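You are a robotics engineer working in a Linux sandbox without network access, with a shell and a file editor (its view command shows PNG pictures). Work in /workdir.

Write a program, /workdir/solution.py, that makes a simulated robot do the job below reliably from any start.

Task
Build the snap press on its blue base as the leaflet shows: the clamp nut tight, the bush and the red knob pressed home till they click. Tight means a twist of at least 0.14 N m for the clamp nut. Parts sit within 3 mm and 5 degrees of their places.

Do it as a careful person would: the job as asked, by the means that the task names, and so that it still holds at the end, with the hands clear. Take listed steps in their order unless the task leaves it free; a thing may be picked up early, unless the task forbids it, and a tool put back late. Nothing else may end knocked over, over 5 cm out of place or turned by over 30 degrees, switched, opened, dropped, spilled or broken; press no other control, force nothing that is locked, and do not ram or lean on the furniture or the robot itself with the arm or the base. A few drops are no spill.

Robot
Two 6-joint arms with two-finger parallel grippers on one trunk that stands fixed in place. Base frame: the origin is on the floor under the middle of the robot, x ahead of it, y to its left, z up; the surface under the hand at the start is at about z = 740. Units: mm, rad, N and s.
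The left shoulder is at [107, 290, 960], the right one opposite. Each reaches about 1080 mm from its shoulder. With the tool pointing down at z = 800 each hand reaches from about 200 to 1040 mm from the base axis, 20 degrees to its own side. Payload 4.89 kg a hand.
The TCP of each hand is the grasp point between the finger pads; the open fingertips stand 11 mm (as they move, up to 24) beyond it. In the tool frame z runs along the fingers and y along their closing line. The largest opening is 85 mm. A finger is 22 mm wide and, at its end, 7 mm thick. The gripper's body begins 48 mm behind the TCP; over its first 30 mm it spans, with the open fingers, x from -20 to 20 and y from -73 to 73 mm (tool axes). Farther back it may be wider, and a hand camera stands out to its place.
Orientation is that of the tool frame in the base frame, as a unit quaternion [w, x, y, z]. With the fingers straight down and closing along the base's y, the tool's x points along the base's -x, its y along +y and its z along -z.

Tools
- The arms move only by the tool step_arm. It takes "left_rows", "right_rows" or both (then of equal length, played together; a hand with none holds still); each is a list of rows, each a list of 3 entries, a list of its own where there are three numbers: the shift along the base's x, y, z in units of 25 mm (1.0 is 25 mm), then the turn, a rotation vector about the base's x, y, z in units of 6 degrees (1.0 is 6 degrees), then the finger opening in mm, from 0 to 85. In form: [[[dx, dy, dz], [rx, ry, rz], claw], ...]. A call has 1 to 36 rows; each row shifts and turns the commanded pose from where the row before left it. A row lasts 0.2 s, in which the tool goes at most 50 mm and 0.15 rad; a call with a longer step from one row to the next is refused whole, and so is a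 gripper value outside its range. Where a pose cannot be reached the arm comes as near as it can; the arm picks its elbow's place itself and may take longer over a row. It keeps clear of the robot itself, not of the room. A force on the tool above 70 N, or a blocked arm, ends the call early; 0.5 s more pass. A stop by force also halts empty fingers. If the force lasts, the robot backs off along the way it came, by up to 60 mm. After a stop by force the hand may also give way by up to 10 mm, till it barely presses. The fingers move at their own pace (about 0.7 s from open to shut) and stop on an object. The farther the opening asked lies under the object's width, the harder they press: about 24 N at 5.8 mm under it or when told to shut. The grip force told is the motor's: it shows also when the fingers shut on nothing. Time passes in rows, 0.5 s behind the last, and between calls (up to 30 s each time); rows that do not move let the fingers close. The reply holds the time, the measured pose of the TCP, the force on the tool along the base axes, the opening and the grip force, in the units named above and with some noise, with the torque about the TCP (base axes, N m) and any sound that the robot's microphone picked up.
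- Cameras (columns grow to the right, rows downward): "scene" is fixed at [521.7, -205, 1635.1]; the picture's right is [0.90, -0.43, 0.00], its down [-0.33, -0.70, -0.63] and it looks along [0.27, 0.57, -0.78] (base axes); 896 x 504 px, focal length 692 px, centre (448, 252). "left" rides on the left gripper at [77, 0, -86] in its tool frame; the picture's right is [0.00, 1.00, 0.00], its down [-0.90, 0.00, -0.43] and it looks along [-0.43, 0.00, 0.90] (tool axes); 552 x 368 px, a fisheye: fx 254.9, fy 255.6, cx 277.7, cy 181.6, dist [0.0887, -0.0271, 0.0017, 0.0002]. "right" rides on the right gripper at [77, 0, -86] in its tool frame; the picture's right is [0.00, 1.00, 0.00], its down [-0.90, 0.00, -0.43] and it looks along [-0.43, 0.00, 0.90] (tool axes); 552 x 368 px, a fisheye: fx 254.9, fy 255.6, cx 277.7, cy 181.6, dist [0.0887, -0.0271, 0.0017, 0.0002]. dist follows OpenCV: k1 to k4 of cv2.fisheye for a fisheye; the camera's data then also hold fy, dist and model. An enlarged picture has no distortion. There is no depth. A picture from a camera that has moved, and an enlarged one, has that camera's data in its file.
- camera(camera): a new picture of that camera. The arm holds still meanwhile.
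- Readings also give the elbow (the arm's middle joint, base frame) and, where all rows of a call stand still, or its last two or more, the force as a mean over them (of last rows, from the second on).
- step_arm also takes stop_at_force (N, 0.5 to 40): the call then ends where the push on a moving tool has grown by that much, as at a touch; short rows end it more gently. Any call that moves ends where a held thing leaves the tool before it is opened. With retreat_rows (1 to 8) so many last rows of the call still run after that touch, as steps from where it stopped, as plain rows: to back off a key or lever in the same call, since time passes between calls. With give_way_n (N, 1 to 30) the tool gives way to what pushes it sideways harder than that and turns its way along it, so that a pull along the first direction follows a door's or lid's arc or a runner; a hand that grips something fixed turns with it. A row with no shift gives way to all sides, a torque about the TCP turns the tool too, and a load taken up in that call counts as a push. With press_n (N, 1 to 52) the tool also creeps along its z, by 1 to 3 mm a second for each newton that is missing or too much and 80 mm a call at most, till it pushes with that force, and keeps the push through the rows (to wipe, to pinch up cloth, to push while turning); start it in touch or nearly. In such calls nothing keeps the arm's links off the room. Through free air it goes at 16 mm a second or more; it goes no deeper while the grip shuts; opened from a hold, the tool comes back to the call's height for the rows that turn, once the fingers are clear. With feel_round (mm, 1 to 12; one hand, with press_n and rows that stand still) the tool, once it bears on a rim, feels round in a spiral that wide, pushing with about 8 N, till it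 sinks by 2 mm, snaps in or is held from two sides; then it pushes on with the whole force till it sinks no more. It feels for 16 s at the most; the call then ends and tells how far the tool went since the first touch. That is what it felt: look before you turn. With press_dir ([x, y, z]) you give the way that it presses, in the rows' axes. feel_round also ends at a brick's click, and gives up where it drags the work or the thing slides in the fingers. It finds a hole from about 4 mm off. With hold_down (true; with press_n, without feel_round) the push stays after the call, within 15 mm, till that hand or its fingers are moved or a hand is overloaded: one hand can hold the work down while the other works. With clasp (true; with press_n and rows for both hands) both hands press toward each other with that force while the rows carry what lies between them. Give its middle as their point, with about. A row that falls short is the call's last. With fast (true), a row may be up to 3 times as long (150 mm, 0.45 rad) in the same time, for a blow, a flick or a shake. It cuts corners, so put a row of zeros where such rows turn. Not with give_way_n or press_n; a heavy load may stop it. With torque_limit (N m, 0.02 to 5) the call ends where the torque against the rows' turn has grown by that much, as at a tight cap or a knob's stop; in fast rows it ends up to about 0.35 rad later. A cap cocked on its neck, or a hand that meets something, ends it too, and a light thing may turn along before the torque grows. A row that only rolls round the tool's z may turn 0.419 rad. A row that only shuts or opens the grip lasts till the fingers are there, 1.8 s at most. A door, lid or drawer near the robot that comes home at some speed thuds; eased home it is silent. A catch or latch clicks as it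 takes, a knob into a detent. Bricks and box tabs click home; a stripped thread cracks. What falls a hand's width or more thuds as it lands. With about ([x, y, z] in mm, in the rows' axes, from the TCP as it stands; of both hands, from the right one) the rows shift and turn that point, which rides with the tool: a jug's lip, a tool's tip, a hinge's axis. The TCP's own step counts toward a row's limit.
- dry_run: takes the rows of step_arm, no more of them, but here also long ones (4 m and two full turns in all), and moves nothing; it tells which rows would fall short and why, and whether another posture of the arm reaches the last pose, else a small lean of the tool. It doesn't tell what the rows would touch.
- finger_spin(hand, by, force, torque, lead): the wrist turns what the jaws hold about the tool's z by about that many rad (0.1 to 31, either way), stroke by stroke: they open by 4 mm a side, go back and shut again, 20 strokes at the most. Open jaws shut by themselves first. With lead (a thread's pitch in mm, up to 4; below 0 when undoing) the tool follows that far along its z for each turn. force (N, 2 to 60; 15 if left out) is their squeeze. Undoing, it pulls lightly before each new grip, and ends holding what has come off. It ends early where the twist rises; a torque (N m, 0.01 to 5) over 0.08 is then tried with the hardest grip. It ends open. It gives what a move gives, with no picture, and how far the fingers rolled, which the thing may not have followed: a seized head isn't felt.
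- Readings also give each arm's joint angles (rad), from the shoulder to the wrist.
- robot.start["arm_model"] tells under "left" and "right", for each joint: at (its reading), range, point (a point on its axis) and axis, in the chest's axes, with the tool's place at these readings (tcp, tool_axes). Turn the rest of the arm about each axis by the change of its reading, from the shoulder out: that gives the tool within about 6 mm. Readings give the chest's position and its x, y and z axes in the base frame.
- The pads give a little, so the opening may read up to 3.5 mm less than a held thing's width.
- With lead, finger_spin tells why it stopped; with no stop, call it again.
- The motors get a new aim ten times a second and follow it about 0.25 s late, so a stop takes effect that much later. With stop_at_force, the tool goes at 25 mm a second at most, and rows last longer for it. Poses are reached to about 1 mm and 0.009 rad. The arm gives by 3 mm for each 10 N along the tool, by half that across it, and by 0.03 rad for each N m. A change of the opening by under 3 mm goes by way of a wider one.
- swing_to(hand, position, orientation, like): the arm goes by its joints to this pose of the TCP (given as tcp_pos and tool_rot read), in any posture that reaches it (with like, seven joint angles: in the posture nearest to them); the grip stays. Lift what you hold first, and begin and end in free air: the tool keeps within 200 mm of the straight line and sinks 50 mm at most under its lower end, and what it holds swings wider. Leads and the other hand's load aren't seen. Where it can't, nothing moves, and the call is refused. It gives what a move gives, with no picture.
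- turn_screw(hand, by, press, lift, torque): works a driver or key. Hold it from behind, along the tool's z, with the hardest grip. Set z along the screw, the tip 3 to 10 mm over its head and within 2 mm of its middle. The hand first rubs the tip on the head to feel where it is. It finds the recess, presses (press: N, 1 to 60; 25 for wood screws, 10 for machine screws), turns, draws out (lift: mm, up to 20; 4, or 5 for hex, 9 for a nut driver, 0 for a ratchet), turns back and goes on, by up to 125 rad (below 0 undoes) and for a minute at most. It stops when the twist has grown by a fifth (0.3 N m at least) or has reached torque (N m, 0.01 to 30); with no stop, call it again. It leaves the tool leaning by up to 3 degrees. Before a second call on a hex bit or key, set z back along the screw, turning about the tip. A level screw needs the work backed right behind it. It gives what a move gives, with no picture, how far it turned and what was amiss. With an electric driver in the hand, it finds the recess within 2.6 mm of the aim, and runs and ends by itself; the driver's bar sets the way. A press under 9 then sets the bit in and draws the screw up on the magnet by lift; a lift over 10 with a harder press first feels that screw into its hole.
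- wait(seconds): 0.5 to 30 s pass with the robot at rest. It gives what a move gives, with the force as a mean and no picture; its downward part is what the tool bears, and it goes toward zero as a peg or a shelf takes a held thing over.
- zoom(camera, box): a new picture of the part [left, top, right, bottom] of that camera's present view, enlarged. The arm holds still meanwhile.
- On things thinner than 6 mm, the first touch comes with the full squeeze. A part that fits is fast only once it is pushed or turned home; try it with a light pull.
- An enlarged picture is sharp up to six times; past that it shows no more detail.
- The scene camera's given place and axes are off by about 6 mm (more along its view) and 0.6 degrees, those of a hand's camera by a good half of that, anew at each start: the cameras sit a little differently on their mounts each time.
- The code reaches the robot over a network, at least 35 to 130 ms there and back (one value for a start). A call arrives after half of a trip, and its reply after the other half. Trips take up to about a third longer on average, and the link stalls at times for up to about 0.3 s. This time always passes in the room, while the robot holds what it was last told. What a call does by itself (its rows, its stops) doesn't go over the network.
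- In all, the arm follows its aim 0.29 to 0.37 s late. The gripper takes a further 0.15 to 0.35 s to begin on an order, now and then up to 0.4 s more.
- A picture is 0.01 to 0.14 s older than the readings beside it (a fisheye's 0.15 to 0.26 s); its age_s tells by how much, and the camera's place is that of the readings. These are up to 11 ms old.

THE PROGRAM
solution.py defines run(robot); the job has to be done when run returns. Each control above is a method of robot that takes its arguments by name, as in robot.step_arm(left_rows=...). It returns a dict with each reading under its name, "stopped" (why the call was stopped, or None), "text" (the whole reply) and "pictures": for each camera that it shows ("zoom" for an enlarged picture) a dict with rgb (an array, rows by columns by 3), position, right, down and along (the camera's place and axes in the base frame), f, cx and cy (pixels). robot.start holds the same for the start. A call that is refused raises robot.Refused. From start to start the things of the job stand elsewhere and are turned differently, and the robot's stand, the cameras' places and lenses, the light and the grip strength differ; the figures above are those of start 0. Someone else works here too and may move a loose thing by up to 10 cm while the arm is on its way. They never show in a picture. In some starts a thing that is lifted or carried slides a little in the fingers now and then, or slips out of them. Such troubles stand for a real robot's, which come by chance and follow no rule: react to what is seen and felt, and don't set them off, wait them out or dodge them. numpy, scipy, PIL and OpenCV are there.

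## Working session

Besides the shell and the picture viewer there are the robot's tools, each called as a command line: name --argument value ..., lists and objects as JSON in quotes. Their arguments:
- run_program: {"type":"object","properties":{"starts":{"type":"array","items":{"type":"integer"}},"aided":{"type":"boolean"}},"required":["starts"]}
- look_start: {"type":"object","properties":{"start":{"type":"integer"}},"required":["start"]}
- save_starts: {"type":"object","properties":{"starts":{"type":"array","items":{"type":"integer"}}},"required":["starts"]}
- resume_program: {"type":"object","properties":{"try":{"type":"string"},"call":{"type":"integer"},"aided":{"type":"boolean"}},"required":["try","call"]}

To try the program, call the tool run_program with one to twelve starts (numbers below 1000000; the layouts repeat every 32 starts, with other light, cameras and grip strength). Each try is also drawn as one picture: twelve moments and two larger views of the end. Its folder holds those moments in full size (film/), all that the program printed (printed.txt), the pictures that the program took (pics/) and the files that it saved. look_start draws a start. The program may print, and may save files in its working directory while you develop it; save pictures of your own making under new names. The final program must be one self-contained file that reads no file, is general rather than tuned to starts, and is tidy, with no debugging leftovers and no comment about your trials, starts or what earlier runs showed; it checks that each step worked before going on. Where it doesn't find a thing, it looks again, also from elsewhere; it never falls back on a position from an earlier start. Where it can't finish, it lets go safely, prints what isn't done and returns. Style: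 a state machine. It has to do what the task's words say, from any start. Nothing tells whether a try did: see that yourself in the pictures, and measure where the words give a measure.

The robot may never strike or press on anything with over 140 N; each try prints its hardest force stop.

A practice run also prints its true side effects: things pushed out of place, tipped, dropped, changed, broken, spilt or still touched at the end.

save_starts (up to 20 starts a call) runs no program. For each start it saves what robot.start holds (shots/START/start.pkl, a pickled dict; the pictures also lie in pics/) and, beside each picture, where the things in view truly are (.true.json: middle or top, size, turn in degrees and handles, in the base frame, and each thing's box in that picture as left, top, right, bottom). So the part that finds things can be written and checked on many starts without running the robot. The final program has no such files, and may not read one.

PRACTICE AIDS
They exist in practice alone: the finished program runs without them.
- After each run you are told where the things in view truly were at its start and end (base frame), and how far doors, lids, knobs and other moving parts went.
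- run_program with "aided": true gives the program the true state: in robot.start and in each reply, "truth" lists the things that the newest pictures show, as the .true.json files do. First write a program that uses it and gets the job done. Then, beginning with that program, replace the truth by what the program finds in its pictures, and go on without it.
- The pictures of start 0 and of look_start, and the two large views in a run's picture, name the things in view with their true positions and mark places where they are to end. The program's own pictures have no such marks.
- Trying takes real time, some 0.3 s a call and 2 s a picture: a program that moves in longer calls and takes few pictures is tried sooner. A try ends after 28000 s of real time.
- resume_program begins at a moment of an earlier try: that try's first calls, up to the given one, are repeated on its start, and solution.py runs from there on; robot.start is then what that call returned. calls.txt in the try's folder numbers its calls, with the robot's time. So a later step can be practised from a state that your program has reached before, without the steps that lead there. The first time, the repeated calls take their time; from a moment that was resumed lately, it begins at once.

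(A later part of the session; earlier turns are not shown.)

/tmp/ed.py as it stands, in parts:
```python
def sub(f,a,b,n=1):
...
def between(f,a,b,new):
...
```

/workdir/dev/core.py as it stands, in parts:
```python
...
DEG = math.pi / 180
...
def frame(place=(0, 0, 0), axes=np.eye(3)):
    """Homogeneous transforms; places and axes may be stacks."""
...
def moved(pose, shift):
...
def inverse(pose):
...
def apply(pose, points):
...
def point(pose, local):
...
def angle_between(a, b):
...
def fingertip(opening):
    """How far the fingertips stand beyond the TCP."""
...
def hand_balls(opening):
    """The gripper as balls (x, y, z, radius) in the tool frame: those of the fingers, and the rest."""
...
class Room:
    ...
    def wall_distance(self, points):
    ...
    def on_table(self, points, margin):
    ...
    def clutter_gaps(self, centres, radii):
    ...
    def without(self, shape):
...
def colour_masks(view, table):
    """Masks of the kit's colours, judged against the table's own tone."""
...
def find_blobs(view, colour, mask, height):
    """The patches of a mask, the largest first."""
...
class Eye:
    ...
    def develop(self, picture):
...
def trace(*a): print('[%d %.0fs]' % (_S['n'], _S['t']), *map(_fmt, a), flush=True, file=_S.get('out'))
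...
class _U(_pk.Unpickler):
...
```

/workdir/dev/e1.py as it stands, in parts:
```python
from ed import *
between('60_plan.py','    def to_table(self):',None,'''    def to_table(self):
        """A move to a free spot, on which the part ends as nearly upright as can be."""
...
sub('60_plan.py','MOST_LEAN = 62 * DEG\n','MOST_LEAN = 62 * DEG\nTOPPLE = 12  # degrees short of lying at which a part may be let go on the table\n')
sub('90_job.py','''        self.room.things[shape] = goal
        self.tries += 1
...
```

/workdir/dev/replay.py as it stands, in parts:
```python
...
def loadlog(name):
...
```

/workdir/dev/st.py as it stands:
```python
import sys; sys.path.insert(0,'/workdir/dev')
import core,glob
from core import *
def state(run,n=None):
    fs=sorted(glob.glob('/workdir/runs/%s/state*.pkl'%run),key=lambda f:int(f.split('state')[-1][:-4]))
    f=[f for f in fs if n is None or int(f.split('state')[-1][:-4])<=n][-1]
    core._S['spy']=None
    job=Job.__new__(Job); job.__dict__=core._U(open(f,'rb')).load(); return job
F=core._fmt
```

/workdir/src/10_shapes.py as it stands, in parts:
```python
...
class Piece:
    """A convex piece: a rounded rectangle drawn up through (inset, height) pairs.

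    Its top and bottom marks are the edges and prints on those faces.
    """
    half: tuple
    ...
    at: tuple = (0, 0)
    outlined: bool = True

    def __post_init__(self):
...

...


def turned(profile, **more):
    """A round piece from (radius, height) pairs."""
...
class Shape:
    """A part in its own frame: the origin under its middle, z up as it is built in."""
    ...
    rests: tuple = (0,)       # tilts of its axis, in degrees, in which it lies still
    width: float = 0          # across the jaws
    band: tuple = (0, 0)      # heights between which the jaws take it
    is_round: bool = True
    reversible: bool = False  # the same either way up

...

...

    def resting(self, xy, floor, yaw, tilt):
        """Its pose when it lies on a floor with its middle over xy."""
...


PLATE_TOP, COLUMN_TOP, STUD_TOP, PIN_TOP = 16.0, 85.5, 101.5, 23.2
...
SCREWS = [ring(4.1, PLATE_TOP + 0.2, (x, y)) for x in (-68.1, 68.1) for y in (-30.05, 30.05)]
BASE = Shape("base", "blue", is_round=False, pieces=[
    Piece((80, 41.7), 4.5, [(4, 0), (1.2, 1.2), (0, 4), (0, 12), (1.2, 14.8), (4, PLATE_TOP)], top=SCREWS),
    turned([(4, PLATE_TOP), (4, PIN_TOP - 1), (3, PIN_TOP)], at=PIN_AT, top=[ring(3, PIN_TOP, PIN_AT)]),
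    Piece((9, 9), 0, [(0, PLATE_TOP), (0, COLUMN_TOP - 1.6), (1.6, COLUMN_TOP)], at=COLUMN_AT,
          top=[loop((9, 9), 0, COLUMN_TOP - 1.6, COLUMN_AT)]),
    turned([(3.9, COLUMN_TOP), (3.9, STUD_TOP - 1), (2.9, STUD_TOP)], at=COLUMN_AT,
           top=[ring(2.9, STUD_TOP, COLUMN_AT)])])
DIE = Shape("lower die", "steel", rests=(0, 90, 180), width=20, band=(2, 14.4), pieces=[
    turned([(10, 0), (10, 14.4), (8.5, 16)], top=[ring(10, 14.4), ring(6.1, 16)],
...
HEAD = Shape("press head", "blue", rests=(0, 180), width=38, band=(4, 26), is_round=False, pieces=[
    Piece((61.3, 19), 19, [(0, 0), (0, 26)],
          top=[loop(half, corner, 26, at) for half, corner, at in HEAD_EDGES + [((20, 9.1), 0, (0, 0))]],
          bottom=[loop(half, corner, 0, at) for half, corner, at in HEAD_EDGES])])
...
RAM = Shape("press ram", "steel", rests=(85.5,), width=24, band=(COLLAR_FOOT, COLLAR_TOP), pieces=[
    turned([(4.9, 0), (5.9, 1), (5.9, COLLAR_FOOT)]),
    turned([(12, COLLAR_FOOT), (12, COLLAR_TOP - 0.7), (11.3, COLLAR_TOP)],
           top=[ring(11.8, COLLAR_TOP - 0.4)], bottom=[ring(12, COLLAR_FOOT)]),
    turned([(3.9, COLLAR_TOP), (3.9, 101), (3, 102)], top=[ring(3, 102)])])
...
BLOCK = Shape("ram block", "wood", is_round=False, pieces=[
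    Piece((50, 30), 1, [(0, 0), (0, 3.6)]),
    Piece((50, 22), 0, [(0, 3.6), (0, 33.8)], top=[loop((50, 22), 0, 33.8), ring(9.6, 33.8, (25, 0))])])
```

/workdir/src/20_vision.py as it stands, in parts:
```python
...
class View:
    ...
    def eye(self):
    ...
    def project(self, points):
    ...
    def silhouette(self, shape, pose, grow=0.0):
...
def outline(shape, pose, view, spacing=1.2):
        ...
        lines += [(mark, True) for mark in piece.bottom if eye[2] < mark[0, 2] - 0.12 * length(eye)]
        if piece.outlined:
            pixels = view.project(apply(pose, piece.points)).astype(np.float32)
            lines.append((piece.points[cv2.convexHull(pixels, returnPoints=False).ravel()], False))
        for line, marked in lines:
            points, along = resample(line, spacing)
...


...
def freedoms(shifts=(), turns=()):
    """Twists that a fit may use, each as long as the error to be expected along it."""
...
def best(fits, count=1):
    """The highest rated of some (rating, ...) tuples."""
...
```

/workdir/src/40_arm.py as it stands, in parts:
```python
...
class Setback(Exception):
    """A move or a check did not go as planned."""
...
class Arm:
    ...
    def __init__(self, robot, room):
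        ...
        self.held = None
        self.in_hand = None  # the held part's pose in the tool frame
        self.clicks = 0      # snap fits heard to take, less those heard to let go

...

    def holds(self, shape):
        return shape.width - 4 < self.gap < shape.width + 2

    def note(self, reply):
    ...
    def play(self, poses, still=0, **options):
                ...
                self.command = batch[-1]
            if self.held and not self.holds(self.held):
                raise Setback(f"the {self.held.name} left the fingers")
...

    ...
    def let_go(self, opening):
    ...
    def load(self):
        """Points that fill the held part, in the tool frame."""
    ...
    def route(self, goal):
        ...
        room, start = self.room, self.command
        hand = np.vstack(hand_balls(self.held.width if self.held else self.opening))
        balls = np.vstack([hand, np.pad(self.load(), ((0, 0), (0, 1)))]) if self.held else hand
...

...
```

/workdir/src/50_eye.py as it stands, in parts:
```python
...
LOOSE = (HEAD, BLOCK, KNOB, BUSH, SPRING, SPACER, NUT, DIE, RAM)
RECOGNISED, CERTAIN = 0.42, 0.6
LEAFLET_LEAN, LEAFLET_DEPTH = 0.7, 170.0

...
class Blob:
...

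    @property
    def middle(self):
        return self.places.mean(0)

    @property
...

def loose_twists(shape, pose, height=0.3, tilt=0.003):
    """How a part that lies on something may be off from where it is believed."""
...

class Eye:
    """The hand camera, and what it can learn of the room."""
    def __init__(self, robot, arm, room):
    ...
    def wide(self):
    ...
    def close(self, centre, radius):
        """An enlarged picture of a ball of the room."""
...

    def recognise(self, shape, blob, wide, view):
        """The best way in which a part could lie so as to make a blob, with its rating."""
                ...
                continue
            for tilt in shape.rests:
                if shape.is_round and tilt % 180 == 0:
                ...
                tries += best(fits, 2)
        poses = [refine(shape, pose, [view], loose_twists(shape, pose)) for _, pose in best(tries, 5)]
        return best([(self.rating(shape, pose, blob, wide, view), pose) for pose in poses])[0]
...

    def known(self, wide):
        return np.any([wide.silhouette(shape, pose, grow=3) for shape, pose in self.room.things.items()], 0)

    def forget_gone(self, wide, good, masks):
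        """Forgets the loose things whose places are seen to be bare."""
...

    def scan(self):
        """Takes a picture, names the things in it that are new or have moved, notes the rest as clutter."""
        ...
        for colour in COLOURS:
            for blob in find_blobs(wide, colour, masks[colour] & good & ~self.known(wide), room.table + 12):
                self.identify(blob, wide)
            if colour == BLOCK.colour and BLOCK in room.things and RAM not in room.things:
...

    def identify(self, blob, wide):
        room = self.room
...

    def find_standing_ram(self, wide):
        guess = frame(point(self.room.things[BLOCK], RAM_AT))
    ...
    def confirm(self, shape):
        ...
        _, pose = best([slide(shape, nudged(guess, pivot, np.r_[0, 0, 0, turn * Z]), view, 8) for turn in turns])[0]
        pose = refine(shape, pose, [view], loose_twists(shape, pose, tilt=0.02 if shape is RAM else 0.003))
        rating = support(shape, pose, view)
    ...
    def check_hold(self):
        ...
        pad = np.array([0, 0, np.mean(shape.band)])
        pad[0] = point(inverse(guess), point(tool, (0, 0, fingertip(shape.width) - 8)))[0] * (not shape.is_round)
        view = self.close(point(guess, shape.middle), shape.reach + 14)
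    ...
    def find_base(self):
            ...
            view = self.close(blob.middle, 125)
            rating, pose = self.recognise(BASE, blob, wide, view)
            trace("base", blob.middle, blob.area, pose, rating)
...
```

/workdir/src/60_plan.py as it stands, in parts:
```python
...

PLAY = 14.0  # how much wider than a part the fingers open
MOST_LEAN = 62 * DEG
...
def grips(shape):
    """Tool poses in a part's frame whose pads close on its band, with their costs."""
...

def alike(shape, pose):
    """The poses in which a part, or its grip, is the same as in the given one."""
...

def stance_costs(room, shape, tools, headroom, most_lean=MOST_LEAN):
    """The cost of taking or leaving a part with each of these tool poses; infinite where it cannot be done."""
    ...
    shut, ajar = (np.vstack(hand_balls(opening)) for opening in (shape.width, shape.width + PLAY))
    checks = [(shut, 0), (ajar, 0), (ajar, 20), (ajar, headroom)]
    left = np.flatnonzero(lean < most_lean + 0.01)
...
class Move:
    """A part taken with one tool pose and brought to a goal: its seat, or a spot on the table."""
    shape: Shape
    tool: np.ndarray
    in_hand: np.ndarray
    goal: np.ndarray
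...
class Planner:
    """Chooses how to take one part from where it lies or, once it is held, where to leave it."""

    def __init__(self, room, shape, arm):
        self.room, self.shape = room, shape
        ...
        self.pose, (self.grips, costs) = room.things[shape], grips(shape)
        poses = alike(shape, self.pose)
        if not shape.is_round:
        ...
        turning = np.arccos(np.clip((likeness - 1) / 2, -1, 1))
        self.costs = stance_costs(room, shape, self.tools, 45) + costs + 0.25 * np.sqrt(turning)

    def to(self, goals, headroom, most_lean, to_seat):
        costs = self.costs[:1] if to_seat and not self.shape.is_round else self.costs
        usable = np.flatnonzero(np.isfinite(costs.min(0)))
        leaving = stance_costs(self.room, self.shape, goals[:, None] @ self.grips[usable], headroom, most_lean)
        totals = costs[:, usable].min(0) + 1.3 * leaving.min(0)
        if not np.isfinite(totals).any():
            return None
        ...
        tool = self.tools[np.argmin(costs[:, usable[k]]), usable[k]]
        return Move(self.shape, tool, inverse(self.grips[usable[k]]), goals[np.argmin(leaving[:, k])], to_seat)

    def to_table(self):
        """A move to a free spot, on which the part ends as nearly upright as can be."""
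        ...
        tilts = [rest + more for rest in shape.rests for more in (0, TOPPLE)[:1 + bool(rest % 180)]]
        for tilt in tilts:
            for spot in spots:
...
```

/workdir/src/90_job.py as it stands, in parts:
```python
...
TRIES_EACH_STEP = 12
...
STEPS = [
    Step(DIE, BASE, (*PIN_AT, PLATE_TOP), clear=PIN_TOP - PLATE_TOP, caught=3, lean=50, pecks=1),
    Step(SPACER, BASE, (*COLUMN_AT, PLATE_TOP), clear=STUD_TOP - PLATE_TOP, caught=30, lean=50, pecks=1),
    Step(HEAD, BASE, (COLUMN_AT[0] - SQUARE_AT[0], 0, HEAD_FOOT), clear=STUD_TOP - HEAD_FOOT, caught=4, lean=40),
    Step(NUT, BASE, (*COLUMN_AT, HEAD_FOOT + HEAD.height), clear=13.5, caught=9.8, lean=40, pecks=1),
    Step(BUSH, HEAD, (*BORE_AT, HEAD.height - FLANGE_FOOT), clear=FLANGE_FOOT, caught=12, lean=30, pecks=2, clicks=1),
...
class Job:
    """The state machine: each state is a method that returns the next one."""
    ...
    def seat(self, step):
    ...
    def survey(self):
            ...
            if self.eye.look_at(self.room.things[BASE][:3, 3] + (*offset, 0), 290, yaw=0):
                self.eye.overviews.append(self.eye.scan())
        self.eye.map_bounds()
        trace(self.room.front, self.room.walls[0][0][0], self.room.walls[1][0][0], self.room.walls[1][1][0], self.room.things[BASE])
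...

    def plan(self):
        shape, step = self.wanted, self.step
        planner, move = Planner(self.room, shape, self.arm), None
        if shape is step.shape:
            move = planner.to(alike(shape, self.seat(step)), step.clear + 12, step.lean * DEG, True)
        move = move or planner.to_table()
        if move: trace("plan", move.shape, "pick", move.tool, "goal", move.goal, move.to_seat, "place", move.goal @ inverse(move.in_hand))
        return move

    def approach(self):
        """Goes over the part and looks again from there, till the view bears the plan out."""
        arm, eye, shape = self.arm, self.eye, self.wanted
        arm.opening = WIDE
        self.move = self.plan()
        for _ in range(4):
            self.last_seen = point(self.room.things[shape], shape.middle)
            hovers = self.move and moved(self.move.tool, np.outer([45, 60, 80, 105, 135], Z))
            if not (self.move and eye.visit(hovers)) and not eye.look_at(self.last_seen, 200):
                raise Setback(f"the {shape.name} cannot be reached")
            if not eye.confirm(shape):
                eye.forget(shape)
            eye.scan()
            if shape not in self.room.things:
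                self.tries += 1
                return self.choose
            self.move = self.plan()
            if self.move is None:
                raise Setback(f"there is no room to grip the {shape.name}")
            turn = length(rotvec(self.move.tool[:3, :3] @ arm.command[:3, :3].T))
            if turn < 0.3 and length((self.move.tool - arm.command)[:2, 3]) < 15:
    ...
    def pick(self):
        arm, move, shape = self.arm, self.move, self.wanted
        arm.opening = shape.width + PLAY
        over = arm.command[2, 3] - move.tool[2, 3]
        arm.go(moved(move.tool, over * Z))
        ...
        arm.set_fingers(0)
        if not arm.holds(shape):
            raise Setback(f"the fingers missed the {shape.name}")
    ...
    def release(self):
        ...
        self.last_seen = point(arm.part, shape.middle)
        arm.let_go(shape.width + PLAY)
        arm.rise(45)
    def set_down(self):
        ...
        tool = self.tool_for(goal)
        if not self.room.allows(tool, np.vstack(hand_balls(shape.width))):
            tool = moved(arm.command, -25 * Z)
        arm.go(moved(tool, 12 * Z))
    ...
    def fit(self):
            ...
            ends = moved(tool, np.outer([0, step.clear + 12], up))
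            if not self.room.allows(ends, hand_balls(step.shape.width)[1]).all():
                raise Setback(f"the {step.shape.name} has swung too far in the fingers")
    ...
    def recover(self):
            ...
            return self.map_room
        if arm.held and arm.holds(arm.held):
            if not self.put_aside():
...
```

```bash
cd /workdir/dev && cat > e2.py <<'E'
from ed import *
# ---- shapes
sub('10_shapes.py',"    outlined: bool = True\n","")
sub('20_vision.py','''        if piece.outlined:
            pixels = view.project(apply(pose, piece.points)).astype(np.float32)
            lines.append((piece.points[cv2.convexHull(pixels, returnPoints=False).ravel()], False))
''','''        pixels = view.project(apply(pose, piece.points)).astype(np.float32)
        lines.append((piece.points[cv2.convexHull(pixels, returnPoints=False).ravel()], False))
''')
sub('10_shapes.py','DIE = Shape(','''FITTINGS = Shape("base's fittings", "steel", pieces=BASE.pieces[1:] + [
    turned([(4.1, PLATE_TOP), (4.1, PLATE_TOP + 0.2)], at=screw.mean(0)[:2]) for screw in SCREWS])
DIE = Shape(''')
# ---- eye
sub('50_eye.py','RECOGNISED, CERTAIN = 0.42, 0.6','CARRIERS = (BASE, HEAD, BLOCK)  # what a loose part may lie on\nRECOGNISED, NAMED, CERTAIN = 0.42, 0.48, 0.6')
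between('50_eye.py','    def known(self, wide):','    def forget_gone','''    def known(self, wide, colour=None):
        """The pixels that known things account for. On a carrier, another colour is still unexplained."""
        things = {FITTINGS: self.room.things[BASE], **self.room.things}
        return np.any([wide.silhouette(shape, pose, grow=3) for shape, pose in things.items()
                       if shape not in CARRIERS or colour in (None, shape.colour)], 0)

''')
sub('50_eye.py','''masks[colour] & good & ~self.known(wide), room.table + 12):
                self.identify(blob, wide)''','''masks[colour] & good & ~self.known(wide, colour), room.table + 12):
                self.identify(blob, wide, sought)''')
sub('50_eye.py','def scan(self):','def scan(self, sought=None):')
between('50_eye.py','    def identify(self, blob, wide):','    def find_standing_ram','''    def identify(self, blob, wide, sought):
        """Names a blob if it can; a part that is sought may also lean on something, at any tilt."""
        room = self.room
        doubt = {shape: self.ratings[shape] if shape in room.things else NAMED for shape in LOOSE
                 if shape.colour == blob.colour and shape not in room.fixed}
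        least = 0.05 if blob.colour == "steel" else 0.4
        shapes = [shape for shape in doubt
                  if doubt[shape] < CERTAIN and least < blob.area / (shape.reach * min(shape.reach, 25)) < 6]
        if not shapes:
            return
        view = self.close(blob.middle, 1.2 * max(shape.reach for shape in shapes) + 14)
        fits = [(*self.recognise(shape, shape.rests, blob, wide, view), shape) for shape in shapes]
        if sought in shapes and best(fits)[0][0] < CERTAIN:
            rating, pose = self.recognise(sought, LEANS, blob, wide, view)
            fits.append((rating - 0.07, pose, sought))
        rating, pose, shape = best(fits)[0]
        trace("identify", blob.colour, blob.middle, blob.area, shape, pose, rating)
        if rating > doubt[shape]:
            room.things[shape], self.ratings[shape] = pose, rating

''')
sub('50_eye.py','def recognise(self, shape, blob, wide, view):','def recognise(self, shape, tilts, blob, wide, view):')
sub('50_eye.py','for tilt in shape.rests:','for tilt in tilts:')
sub('50_eye.py','self.recognise(BASE, blob','self.recognise(BASE, BASE.rests, blob')
sub('50_eye.py','LEAFLET_LEAN, LEAFLET_DEPTH','LEANS = (12, 25, 40, 55, 68, 78, 95, 105, 118, 135, 152, 167)  # degrees\nLEAFLET_LEAN, LEAFLET_DEPTH')
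between('50_eye.py','def loose_twists','class Eye','''def loose_twists(shape, pose):
    """How a part that lies on something may be off from where it is believed."""
    tilt = angle_between(pose[:3, 2], Z) / DEG
    settled = min(abs(tilt - rest) for rest in shape.rests) < 3
    height, sway = (0.3, 0.003) if settled else (1.0, 0.05)
    if shape is RAM and tilt < 10:
        height, sway = 0.3, 0.02
    turns = [sway * X, sway * Y] + ([] if shape.is_round and abs(pose[2, 2]) > 0.99 else [0.1 * Z])
    return freedoms([4 * X, 4 * Y, height * Z], turns)


''')
sub('50_eye.py','loose_twists(shape, pose, tilt=0.02 if shape is RAM else 0.003)','loose_twists(shape, pose)')
# ---- arm
sub('40_arm.py','''        self.in_hand = None  # the held''','''        self.width = 0       # that of the held part, across the jaws
        self.in_hand = None  # the held''')
sub('40_arm.py','''    def holds(self, shape):
        return shape.width - 4 < self.gap < shape.width + 2
''','''    @property
    def gripping(self):
        return self.width - 4 < self.gap < self.width + 2
''')
sub('40_arm.py','if self.held and not self.holds(self.held):','if self.held and not self.gripping:')
sub('40_arm.py','hand_balls(self.held.width if self.held','hand_balls(self.width if self.held')
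sub('50_eye.py','fingertip(shape.width) - 8','fingertip(arm.width) - 8')
# ---- planner
sub('60_plan.py','PLAY = 14.0  # how much wider than a part the fingers open','PLAY, LEAST_PLAY = 14.0, 7.0  # how much wider than a part the fingers open')
sub('60_plan.py','def alike(shape, pose):','''def endwise_grips(shape):
    """Tool poses in a round part's frame that close on its two ends, with their costs."""
    axes = np.column_stack([np.cross(Z, -X), Z, -X])
    depths = np.array([7, 3, -1])
    return frame(shape.middle + np.outer(fingertip(shape.height) - depths, X), axes), np.exp(-depths / 4)


def alike(shape, pose):''')
between('60_plan.py','def stance_costs','    checks =','''def stance_costs(room, shape, tools, width, play, headroom, most_lean=MOST_LEAN):
    """The cost of taking or leaving a part with each of these tool poses; infinite where it cannot be done."""
    flat = tools.reshape(-1, 4, 4)
    lean = angle_between(flat[:, :3, 2], -Z)
    shut, ajar = (np.vstack(hand_balls(opening)) for opening in (width, width + play))
''')
sub('60_plan.py','''    tool: np.ndarray
    in_hand''','''    width: float
    play: float
    tool: np.ndarray
    in_hand''')
between('60_plan.py','    def __init__(self, room, shape, arm):','        poses = alike','''    def __init__(self, room, shape, arm, play=PLAY, endwise=False):
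        self.room, self.shape, self.play = room, shape, play
        if arm.held:
            self.width, self.pose, self.grips = arm.width, arm.part, inverse(arm.in_hand)[None]
            self.tools, self.costs = arm.command[None, None], np.zeros((1, 1))
            return
        self.width, self.pose = shape.height if endwise else shape.width, room.things[shape]
        self.grips, costs = endwise_grips(shape) if endwise else grips(shape)
''')
sub('60_plan.py','stance_costs(room, shape, self.tools, 45)','stance_costs(room, shape, self.tools, self.width, play, 45)')
sub('60_plan.py','''        leaving = stance_costs(self.room, self.shape, goals[:, None] @ self.grips[usable], headroom, most_lean)
''','''        leaving = stance_costs(self.room, self.shape, goals[:, None] @ self.grips[usable],
                               self.width, PLAY, headroom, most_lean)
''')
sub('60_plan.py','''        return Move(self.shape, tool, inverse(self.grips[usable[k]]), goals[np.argmin(leaving[:, k])], to_seat)
''','''        goal = goals[np.argmin(leaving[:, k])]
        return Move(self.shape, self.width, self.play, tool, inverse(self.grips[usable[k]]), goal, to_seat)
''')
sub('60_plan.py','''        costs = self.costs[:1] if to_seat and not self.shape.is_round else self.costs
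        usable = np.flatnonzero(np.isfinite(costs.min(0)))
''','''        costs = self.costs[:1] if to_seat and not self.shape.is_round else self.costs
        usable = np.flatnonzero(np.isfinite(costs.min(0)))
        if not len(usable):
            return None
''')
# ---- job
between('90_job.py','    def plan(self):','    def approach','''    def plan(self):
        """The best move for the wanted part: to its seat or else to the table, with ever tighter grips."""
        shape, step = self.wanted, self.step
        ways = [(PLAY, False), (LEAST_PLAY, False)] + [(LEAST_PLAY, True)] * (shape not in (HEAD, RAM))
        for play, endwise in ways:
            planner, move = Planner(self.room, shape, self.arm, play, endwise), None
            if shape is step.shape and not endwise:
                move = planner.to(alike(shape, self.seat(step)), step.clear + 12, step.lean * DEG, True)
            move = move or planner.to_table()
            if move:
                trace("plan", move.shape, play, endwise, "pick", move.tool, "goal", move.goal, move.to_seat, "place", move.goal @ inverse(move.in_hand))
                return move
        return None

    def make_room(self):
        """Takes up the nearest neighbour of a part that the fingers cannot get at."""
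        room, shape = self.room, self.wanted
        self.tries += 1
        body = apply(room.things[shape], shape.points)
        gaps = {other: room.gaps(body, 0, {other: pose}) for other, pose in room.without(shape).items()
                if other not in (*room.fixed, BLOCK)}
        for self.wanted in sorted(gaps, key=gaps.get):
            if gaps[self.wanted] < 40 and self.tries <= TRIES_EACH_STEP and self.plan():
                return self.approach
        raise Setback(f"there is no room to grip the {shape.name}")

''')
sub('90_job.py','''                raise Setback(f"there is no room to grip the {shape.name}")
            turn''','''                return self.make_room
            turn''')
sub('90_job.py','''            eye.scan()
            if shape not in''','''            eye.scan(shape)
            if shape not in''')
sub('90_job.py','''                    self.eye.scan()
                if self.wanted''','''                    self.eye.scan(self.wanted)
                if self.wanted''')
sub('90_job.py','arm.opening = shape.width + PLAY\n        over','arm.width, arm.opening = move.width, move.width + move.play\n        over')
sub('90_job.py','if not arm.holds(shape):','if not arm.gripping:')
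sub('90_job.py','arm.let_go(shape.width + PLAY)','arm.let_go(arm.width + PLAY)')
sub('90_job.py','np.vstack(hand_balls(shape.width))):\n            tool = moved(arm.command','np.vstack(hand_balls(arm.width))):\n            tool = moved(arm.command')
sub('90_job.py','hand_balls(step.shape.width)[1]).all()','hand_balls(arm.width)[1]).all()')
sub('90_job.py','arm.holds(arm.held)','arm.gripping',9)
E
python3 e2.py; cd ..; ./build.sh; grep -n "holds(" src/*.py; cd dev; cat > t7.py <<'E'
# feasibility of dropped parts that have rolled against something
from st import *
import time,sys
from multiprocessing import Pool
core.trace=lambda *a:None
def one(seed):
    rng=np.random.default_rng(seed)
    job=state(*[('024_start1',230),('024_start2',9999),('024_start14',9999),('024_start5',9999)][seed%4]); room=job.room
    first=state(['024_start1','024_start2','024_start14','024_start5'][seed%4],60) if False else None
    k=int(rng.integers(8)); job.done=k; step=STEPS[k]; shape=step.shape
    fs=sorted(glob.glob('/workdir/runs/%s/state*.pkl'%['024_start1','024_start2','024_start14','024_start5'][seed%4]),key=lambda f:int(f.split('state')[-1][:-4]))
    j0=Job.__new__(Job); j0.__dict__=core._U(open(fs[0],'rb')).load()
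    room.things.clear(); room.things.update(j0.room.things); room.fixed={BASE}
    for s in STEPS[:k]: room.things[s.shape]=job.seat(s); room.fixed.add(s.shape)
    room.things.pop(shape,None)
    tilt=rng.choice(shape.rests) if shape is not HEAD else 0
    b=room.things[BASE][:3,3]
    def gap(p):
        pts=apply(p,shape.points); pts=np.vstack([pts,(pts+point(p,shape.middle))/2,apply(p,np.linspace(0,shape.height,12)[:,None]*Z)])
        return min(room.gaps(pts,0,room.things)+1.5,room.wall_distance(pts).min(),room.clutter_gaps(pts,0))
    while 1:
        xy=b[:2]+rng.uniform(-170,170,2); yaw=rng.uniform(0,6.3); p=shape.resting(xy,room.table,yaw,tilt)
        if gap(p)>0: break
    if tilt%180 and shape is not RAM:
        d=np.array([-math.sin(yaw),math.cos(yaw),0])
        for _ in range(int(rng.uniform(0,120))):
            q=moved(p,2*d)
            if gap(q)<0 or not room.on_table(q[:3,3],-99): break
            p=q
        if point(p,shape.middle)[0]<room.front+20: return
    room.things[shape]=p; job.wanted=shape; job.tries=0
    m=job.plan()
    if m: return shape.name,tilt,'endwise' if m.width!=shape.width else 'tight' if m.play<PLAY else 'ok',gap(p)<3
    try: job.make_room(); return shape.name,tilt,'neighbour',job.wanted.name
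    except Setback: return shape.name,tilt,'NONE',seed,F(p),b.round(),round(gap(p),1),room.wall_distance(p[:3,3]).round()
if __name__=='__main__':
    from collections import Counter
    R=[r for r in Pool(4).map(one,range(int(sys.argv[1]))) if r]
    print(Counter(r[2] for r in R))
    for r in R:
        if r[2] in('NONE','neighbour'): print(r)
E
nproc; time OMP_NUM_THREADS=1 python3 t7.py 160
```

```text
2
Counter({'ok': 146, 'NONE': 5, 'endwise': 4, 'neighbour': 3, 'tight': 2})
('return spring', np.int64(90), 'NONE', 4, '<605.4 573.6 751.0 t90.0 y29>', array([677., 307., 741.]), np.float64(-11.4), np.float64(23.0))
('lower die', np.int64(90), 'neighbour', 'palm knob')
('lower die', np.int64(90), 'neighbour', 'column spacer')
('lower die', np.int64(90), 'NONE', 69, '<781.9 449.6 750.9 t90.0 y-163>', array([777., 357., 741.]), np.float64(-8.3), np.float64(139.0))
('lower die', np.int64(90), 'NONE', 81, '<734.3 444.3 750.9 t90.0 y-140>', array([777., 357., 741.]), np.float64(-8.3), np.float64(177.0))
('press ram', np.float64(85.5), 'NONE', 96, '<828.5 395.8 746.5 t85.5 y84>', array([677., 307., 741.]), np.float64(-6.9), np.float64(19.0))
('guide bush', np.int64(74), 'NONE', 129, '<782.3 638.3 748.9 t74.0 y-38>', array([777., 357., 741.]), np.float64(-9.8), np.float64(7.0))
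('clamp nut', np.int64(90), 'neighbour', 'palm knob')
real	3m9.989s
user	5m26.659s
sys	0m27.695s
```

```bash
cd /workdir/dev; (timeout 280 python3 replay.py 025_start9 | cut -c1-220 | grep -v step_arm | tail -22) & (timeout 280 python3 replay.py 025_start12 | cut -c1-220 | grep -v step_arm | tail -22 > /tmp/o12); wait; echo; cat /tmp/o12
```

```text
[0 0s] == park_right_arm None
[1 4s] == map_room None
[6 9s] base [724.59 307.49 756.  ] 12417.63 <728.9 309.7 739.9 t0.0 y90> 0.61
[24 51s] adjust [-1.48 -0.54 -2.79 -0.09 -0.13 -0.65 -1.62 -2.62  0.57  0.44] 0.31
[24 51s] adjust [ 0.08 -0.04 -0.09 -0.04 -0.05 -0.12  0.   -0.01  0.    0.05] 0.31
[24 51s] adjust [ 0.02 -0.01 -0.01 -0.01 -0.01 -0.03 -0.   -0.    0.    0.01] 0.30
[24 51s] == survey None
[27 59s] identify blue [799.6  203.56 752.46] 4295.04 press head <804.1 207.9 740.4 t0.0 y-134> 0.83
[28 59s] identify red [738.29  97.53 752.46] 1410.09 palm knob <735.1 100.0 740.5 t0.0 y-0> 0.90
[29 59s] identify gold [693.61 430.46 752.46] 872.13 return spring <691.4 427.8 740.5 t0.0 y-0> 0.78
[30 59s] identify black [624.11 162.85 752.46] 1467.69 column spacer <618.5 162.0 740.4 t0.0 y-0> 0.88
[31 59s] identify steel [625.71 322.78 752.46] 649.10 clamp nut <625.3 322.5 740.5 t0.0 y0> 0.65
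[32 59s] identify steel [819.9  208.89 752.46] 628.84 lower die <824.7 209.5 740.5 t0.0 y0> 0.00
[32 59s] TRUTH [('die', [521.0, 191.0, 748.0], 0), ('spacer', [618.0, 162.0, 763.0], 0), ('head', [804.0, 207.0, 753.0], 0), ('spring', [692.0, 427.0, 755.0], 0), ('ram', [772.0, 466.0, 795.0], 0), ('nut', [626.0, 322.0,
real 23 cpu 24

[6 9s] base [626.84 309.24 756.  ] 13566.87 <628.6 309.9 740.0 t0.1 y90> 0.70
[24 51s] adjust [-1.84  0.08 -1.69  0.22 -0.79  0.13 -1.48 -3.    0.67 -0.15] 0.26
[24 51s] adjust [ 0.23  0.09 -0.04  0.07 -0.2   0.06 -0.   -0.    0.01 -0.05] 0.26
[24 51s] adjust [ 0.06  0.03 -0.01  0.02 -0.05  0.02 -0.   -0.    0.   -0.01] 0.26
[24 51s] == survey None
[27 59s] identify blue [737.99 255.92 752.66] 1980.03 press head <741.9 272.3 740.7 t0.0 y-74> 0.23
[28 59s] identify wood [629.65 464.33 752.66] 1810.22 ram block <631.9 439.5 740.7 t0.0 y-29> 0.14
[29 59s] identify red [640.89 155.93 752.66] 1387.25 palm knob <637.5 157.4 740.7 t0.0 y-0> 0.91
[30 59s] identify gold [466.9  149.42 752.66] 502.04 return spring <465.7 150.4 740.7 t0.0 y-0> 0.93
[31 59s] identify black [746.71 113.37 752.66] 874.17 column spacer <746.5 100.5 758.2 t90.0 y-78> 0.33
[32 59s] identify steel [444.32 341.92 752.66] 716.29 clamp nut <444.5 341.4 740.7 t0.0 y0> 0.61
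[33 59s] identify steel [757.21 289.81 752.66] 393.68 press ram <779.9 246.9 746.5 t85.5 y112> 0.39
[34 59s] identify steel [631.8  439.5  752.66] 135.70 press ram <599.1 476.0 746.5 t85.5 y-35> 0.30
[35 59s] identify steel [604.53 453.9  752.66] 114.22 press ram <661.8 436.3 746.5 t85.5 y152> 0.08
[38 78s] identify blue [736.8  287.35 752.66] 4911.15 press head <736.3 288.7 740.5 t0.0 y105> 0.78
[39 78s] identify wood [653.67 476.85 752.66] 7616.24 ram block <654.6 471.9 740.6 t0.0 y-29> 0.60
[40 78s] identify black [756.2  112.75 752.66] 1279.62 column spacer <756.2 111.7 740.6 t0.0 y-0> 0.89
[41 78s] identify steel [742.64 295.32 752.66] 753.25 lower die <744.6 297.1 740.7 t0.0 y0> 0.00
[42 78s] identify steel [681.03  28.78 752.66] 226.28 lower die <678.0 33.1 756.7 t180.0 y-180> 0.06
[43 78s] identify steel [596.77 291.26 752.66] 226.22 lower die <596.6 293.0 740.7 t0.0 y0> 0.00
[43 78s] TRUTH [('die', [766.0, 515.0, 748.0], 0), ('spacer', [756.0, 112.0, 763.0], 0), ('head', [737.0, 289.0, 753.0], 0), ('spring', [466.0, 150.0, 755.0], 0), ('ram', [633.0, 485.0, 795.0], 0), ('nut', [445.0, 341.0,
real 38 cpu 38
```

```bash
cd /workdir/dev; cat > t8.py <<'E'
from replay import *
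import core; from core import *
log=loadlog('025_start9')
from st import state
job=state('025_start9',42); eye=job.eye; arm=job.arm
ims=[]
for i in (26,34,39,42):
    while log[i][0]!='camera': i-=1
    j=i
    while log[j][0]!='step_arm': j-=1
    arm.reply=log[j][2]
    w=eye.develop(log[i][2]['pictures']['left'])
    m=colour_masks(w,eye.table_tone)
    u,v=w.project(np.array([730,326,770.])).astype(int)
    im=w.rgb.copy(); im2=im.copy(); im2[m['gold']]=(255,0,255); im2[m['wood']]=(0,255,255)
    k=eye.known(w,'gold'); im2[k]=im2[k]//2
    sl=np.s_[max(v-40,0):max(v-40,0)+80,max(u-40,0):max(u-40,0)+80]
    ims.append(np.vstack([im[sl],im2[sl]]))
    print(i,u,v,[(b.middle,b.area) for b in find_blobs(w,'gold',m['gold']&~k,752)][:4])
cv2.imwrite('/tmp/a.png',cv2.resize(np.hstack(ims),None,fx=3,fy=3,interpolation=cv2.INTER_NEAREST)[...,::-1])
E
python3 t8.py
```

```text
26 394 261 [(array([ 605.28, -255.66,  752.  ]), np.float64(693.2413757033177))]
34 432 97 [(array([733.54, 342.64, 752.  ]), np.float64(520.4644185443524))]
39 152 86 [(array([725.16, 317.67, 752.  ]), np.float64(664.4089863135157))]
42 185 287 [(array([755.92, 326.66, 752.  ]), np.float64(234.64843729403987))]
```

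View /tmp/a.png

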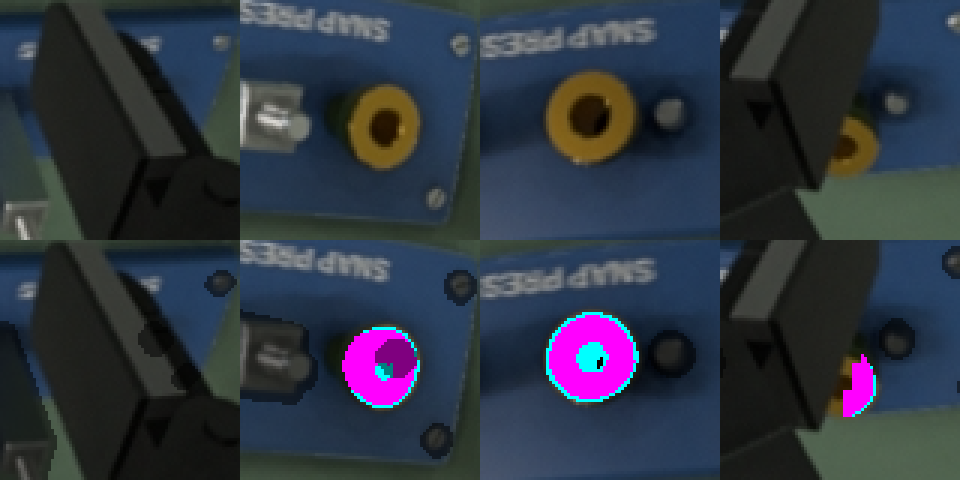

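run_program --starts '[1,5,9,12]' --aided true

```text
start 1: the program ran to its end; ended at 1122 s after 517 calls; force stops 0; side effects: none; picture: runs/026_start1/film.png
truly, at the start (base frame, mm): lower die middle [483.0, 404.0, 748.0], turned 88.0 degrees; column spacer middle [523.0, 340.0, 763.0], turned 39.0 degrees; press head middle [512.0, 211.0, 753.0], turned -66.0 degrees; return spring middle [674.0, 544.0, 755.0], turned -174.0 degrees; press ram middle [734.0, 492.0, 795.0], turned -102.0 degrees; clamp nut middle [610.0, 194.0, 748.0], turned -128.0 degrees; guide bush middle [780.0, 240.0, 754.0], turned -132.0 degrees; palm knob middle [589.0, 417.0, 755.0], turned -20.0 degrees; form neck middle [622.0, 32.0, 759.0], turned -90.0 degrees; form slice middle [568.0, -53.0, 750.0], turned -97.0 degrees; form slice middle [672.0, -53.0, 750.0], turned -90.0 degrees; form slice middle [567.0, -173.0, 750.0], turned -91.0 degrees; neck disc middle [732.0, 32.0, 744.0], turned -90.0 degrees; form slice middle [678.0, -173.0, 750.0], turned -84.0 degrees
truly, at the end (base frame, mm): lower die middle [677.0, 347.0, 764.0], turned 43.0 degrees; column spacer middle [677.0, 261.0, 779.0], turned 41.0 degrees; press head middle [677.0, 305.0, 814.0], turned -90.0 degrees; return spring middle [677.0, 348.0, 851.0], turned -98.0 degrees; press ram middle [677.0, 347.0, 839.0], turned -131.0 degrees; clamp nut middle [677.0, 262.0, 836.0], turned -121.0 degrees; guide bush middle [677.0, 347.0, 821.0], turned -15.0 degrees; palm knob middle [677.0, 348.0, 891.0], turned -10.0 degrees; column collar middle [557.0, -268.0, 745.0], turned -90.0 degrees; form neck middle [622.0, 32.0, 759.0], turned -90.0 degrees; form slice middle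 [567.0, -173.0, 750.0], turned -91.0 degrees
setback: the column spacer left the fingers
setback: the clamp nut left the fingers
setback: the guide bush left the fingers
setback: the guide bush left the fingers
setback: the guide bush left the fingers
setback: the guide bush left the fingers
setback: the press ram left the fingers
the press is built
real 1261 cpu 182

start 5: the program ran to its end; ended at 817 s after 337 calls; force stops 0; side effects: none; picture: runs/026_start5/film.png
truly, at the start (base frame, mm): lower die middle [639.0, 474.0, 748.0], turned -163.0 degrees; column spacer middle [665.0, 288.0, 763.0], turned 2.0 degrees; press head middle [736.0, 412.0, 753.0], turned 175.0 degrees; return spring middle [779.0, 168.0, 755.0], turned 108.0 degrees; press ram middle [865.0, 449.0, 795.0], turned -82.0 degrees; clamp nut middle [643.0, 226.0, 748.0], turned -43.0 degrees; guide bush middle [798.0, 276.0, 770.0], turned 1.0 degrees; palm knob middle [782.0, 512.0, 755.0], turned -132.0 degrees; form slice middle [718.0, -53.0, 750.0], turned -97.0 degrees
truly, at the end (base frame, mm): lower die middle [827.0, 347.0, 764.0], turned 137.0 degrees; column spacer middle [826.0, 262.0, 779.0], turned -43.0 degrees; press head middle [827.0, 305.0, 814.0], turned -90.0 degrees; return spring middle [827.0, 348.0, 851.0], turned 167.0 degrees; press ram middle [827.0, 347.0, 839.0], turned -170.0 degrees; clamp nut middle [827.0, 262.0, 836.0], turned -43.0 degrees; guide bush middle [827.0, 347.0, 821.0], turned 32.0 degrees; palm knob middle [827.0, 349.0, 891.0], turned -102.0 degrees; form neck middle [772.0, 32.0, 759.0], turned -90.0 degrees; ram block middle [889.0, 453.0, 757.0], turned 8.0 degrees
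the press is built
real 869 cpu 108

start 9: the program ran to its end; ended at 780 s after 326 calls; force stops 0; side effects: none; picture: runs/026_start9/film.png
truly, at the start (base frame, mm): lower die middle [521.0, 191.0, 748.0], turned 2.0 degrees; column spacer middle [618.0, 162.0, 763.0], turned 111.0 degrees; press head middle [804.0, 207.0, 753.0], turned 46.0 degrees; return spring middle [692.0, 427.0, 755.0], turned 133.0 degrees; press ram middle [772.0, 466.0, 795.0], turned -81.0 degrees; clamp nut middle [626.0, 322.0, 748.0], turned -10.0 degrees; guide bush middle [730.0, 326.0, 770.0], turned 8.0 degrees; palm knob middle [734.0, 99.0, 755.0], turned 49.0 degrees; form slice middle [618.0, -53.0, 750.0], turned -97.0 degrees; form neck middle [672.0, 32.0, 759.0], turned -90.0 degrees; form slice middle [617.0, -173.0, 750.0], turned -91.0 degrees; form slice middle [722.0, -53.0, 750.0], turned -90.0 degrees; form slice middle [728.0, -173.0, 750.0], turned -84.0 degrees; neck disc middle [782.0, 32.0, 744.0], turned -90.0 degrees; column collar middle [607.0, -268.0, 745.0], turned -90.0 degrees; form slice middle [836.0, -53.0, 750.0], turned -83.0 degrees
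truly, at the end (base frame, mm): lower die middle [727.0, 347.0, 764.0], turned 11.0 degrees; column spacer middle [727.0, 262.0, 779.0], turned 166.0 degrees; press head middle [727.0, 305.0, 814.0], turned -90.0 degrees; return spring middle [727.0, 348.0, 851.0], turned -122.0 degrees; press ram middle [726.0, 347.0, 839.0], turned -7.0 degrees; clamp nut middle [727.0, 262.0, 836.0], turned -10.0 degrees; guide bush middle [727.0, 347.0, 821.0], turned 77.0 degrees; palm knob middle [726.0, 348.0, 891.0], turned 127.0 degrees; form neck middle [672.0, 32.0, 759.0], turned -90.0 degrees; column collar middle [607.0, -268.0, 745.0], turned -90.0 degrees; ram block middle [796.0, 470.0, 757.0], turned 9.0 degrees; form slice middle [617.0, -173.0, 750.0], turned -91.0 degrees
setback: the lower die left the fingers
the press is built
real 838 cpu 116

start 12: the program ran to its end; ended at 887 s after 380 calls; force stops 0; side effects: none; picture: runs/026_start12/film.png
truly, at the start (base frame, mm): lower die middle [766.0, 515.0, 748.0], turned -1.0 degrees; column spacer middle [756.0, 112.0, 763.0], turned -113.0 degrees; press head middle [737.0, 289.0, 753.0], turned -75.0 degrees; return spring middle [466.0, 150.0, 755.0], turned 99.0 degrees; press ram middle [633.0, 485.0, 795.0], turned -119.0 degrees; clamp nut middle [445.0, 341.0, 748.0], turned -103.0 degrees; guide bush middle [628.0, 287.0, 770.0], turned -24.0 degrees; palm knob middle [637.0, 157.0, 755.0], turned -12.0 degrees; form neck middle [572.0, 32.0, 759.0], turned -90.0 degrees; form slice middle [518.0, -53.0, 750.0], turned -97.0 degrees; ram block middle [655.0, 473.0, 757.0], turned -29.0 degrees; form slice middle [622.0, -53.0, 750.0], turned -90.0 degrees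; neck disc middle [682.0, 32.0, 744.0], turned -90.0 degrees
truly, at the end (base frame, mm): lower die middle [627.0, 347.0, 764.0], turned -77.0 degrees; column spacer middle [627.0, 262.0, 779.0], turned -128.0 degrees; press head middle [627.0, 305.0, 814.0], turned -90.0 degrees; return spring middle [627.0, 348.0, 851.0], turned -156.0 degrees; press ram middle [627.0, 348.0, 839.0], turned -44.0 degrees; clamp nut middle [627.0, 262.0, 836.0], turned -118.0 degrees; guide bush middle [627.0, 347.0, 821.0], turned -74.0 degrees; palm knob middle [627.0, 349.0, 891.0], turned -42.0 degrees; column collar middle [507.0, -268.0, 745.0], turned -90.0 degrees; form slice middle [517.0, -173.0, 750.0], turned -91.0 degrees; ram block middle [655.0, 473.0, 757.0], turned -29.0 degrees; form neck middle [572.0, 32.0, 759.0], turned -90.0 degrees; form foot middle [627.0, -313.0, 762.0], turned -90.0 degrees
setback: the press head left the fingers
the press is built
real 1016 cpu 149
```

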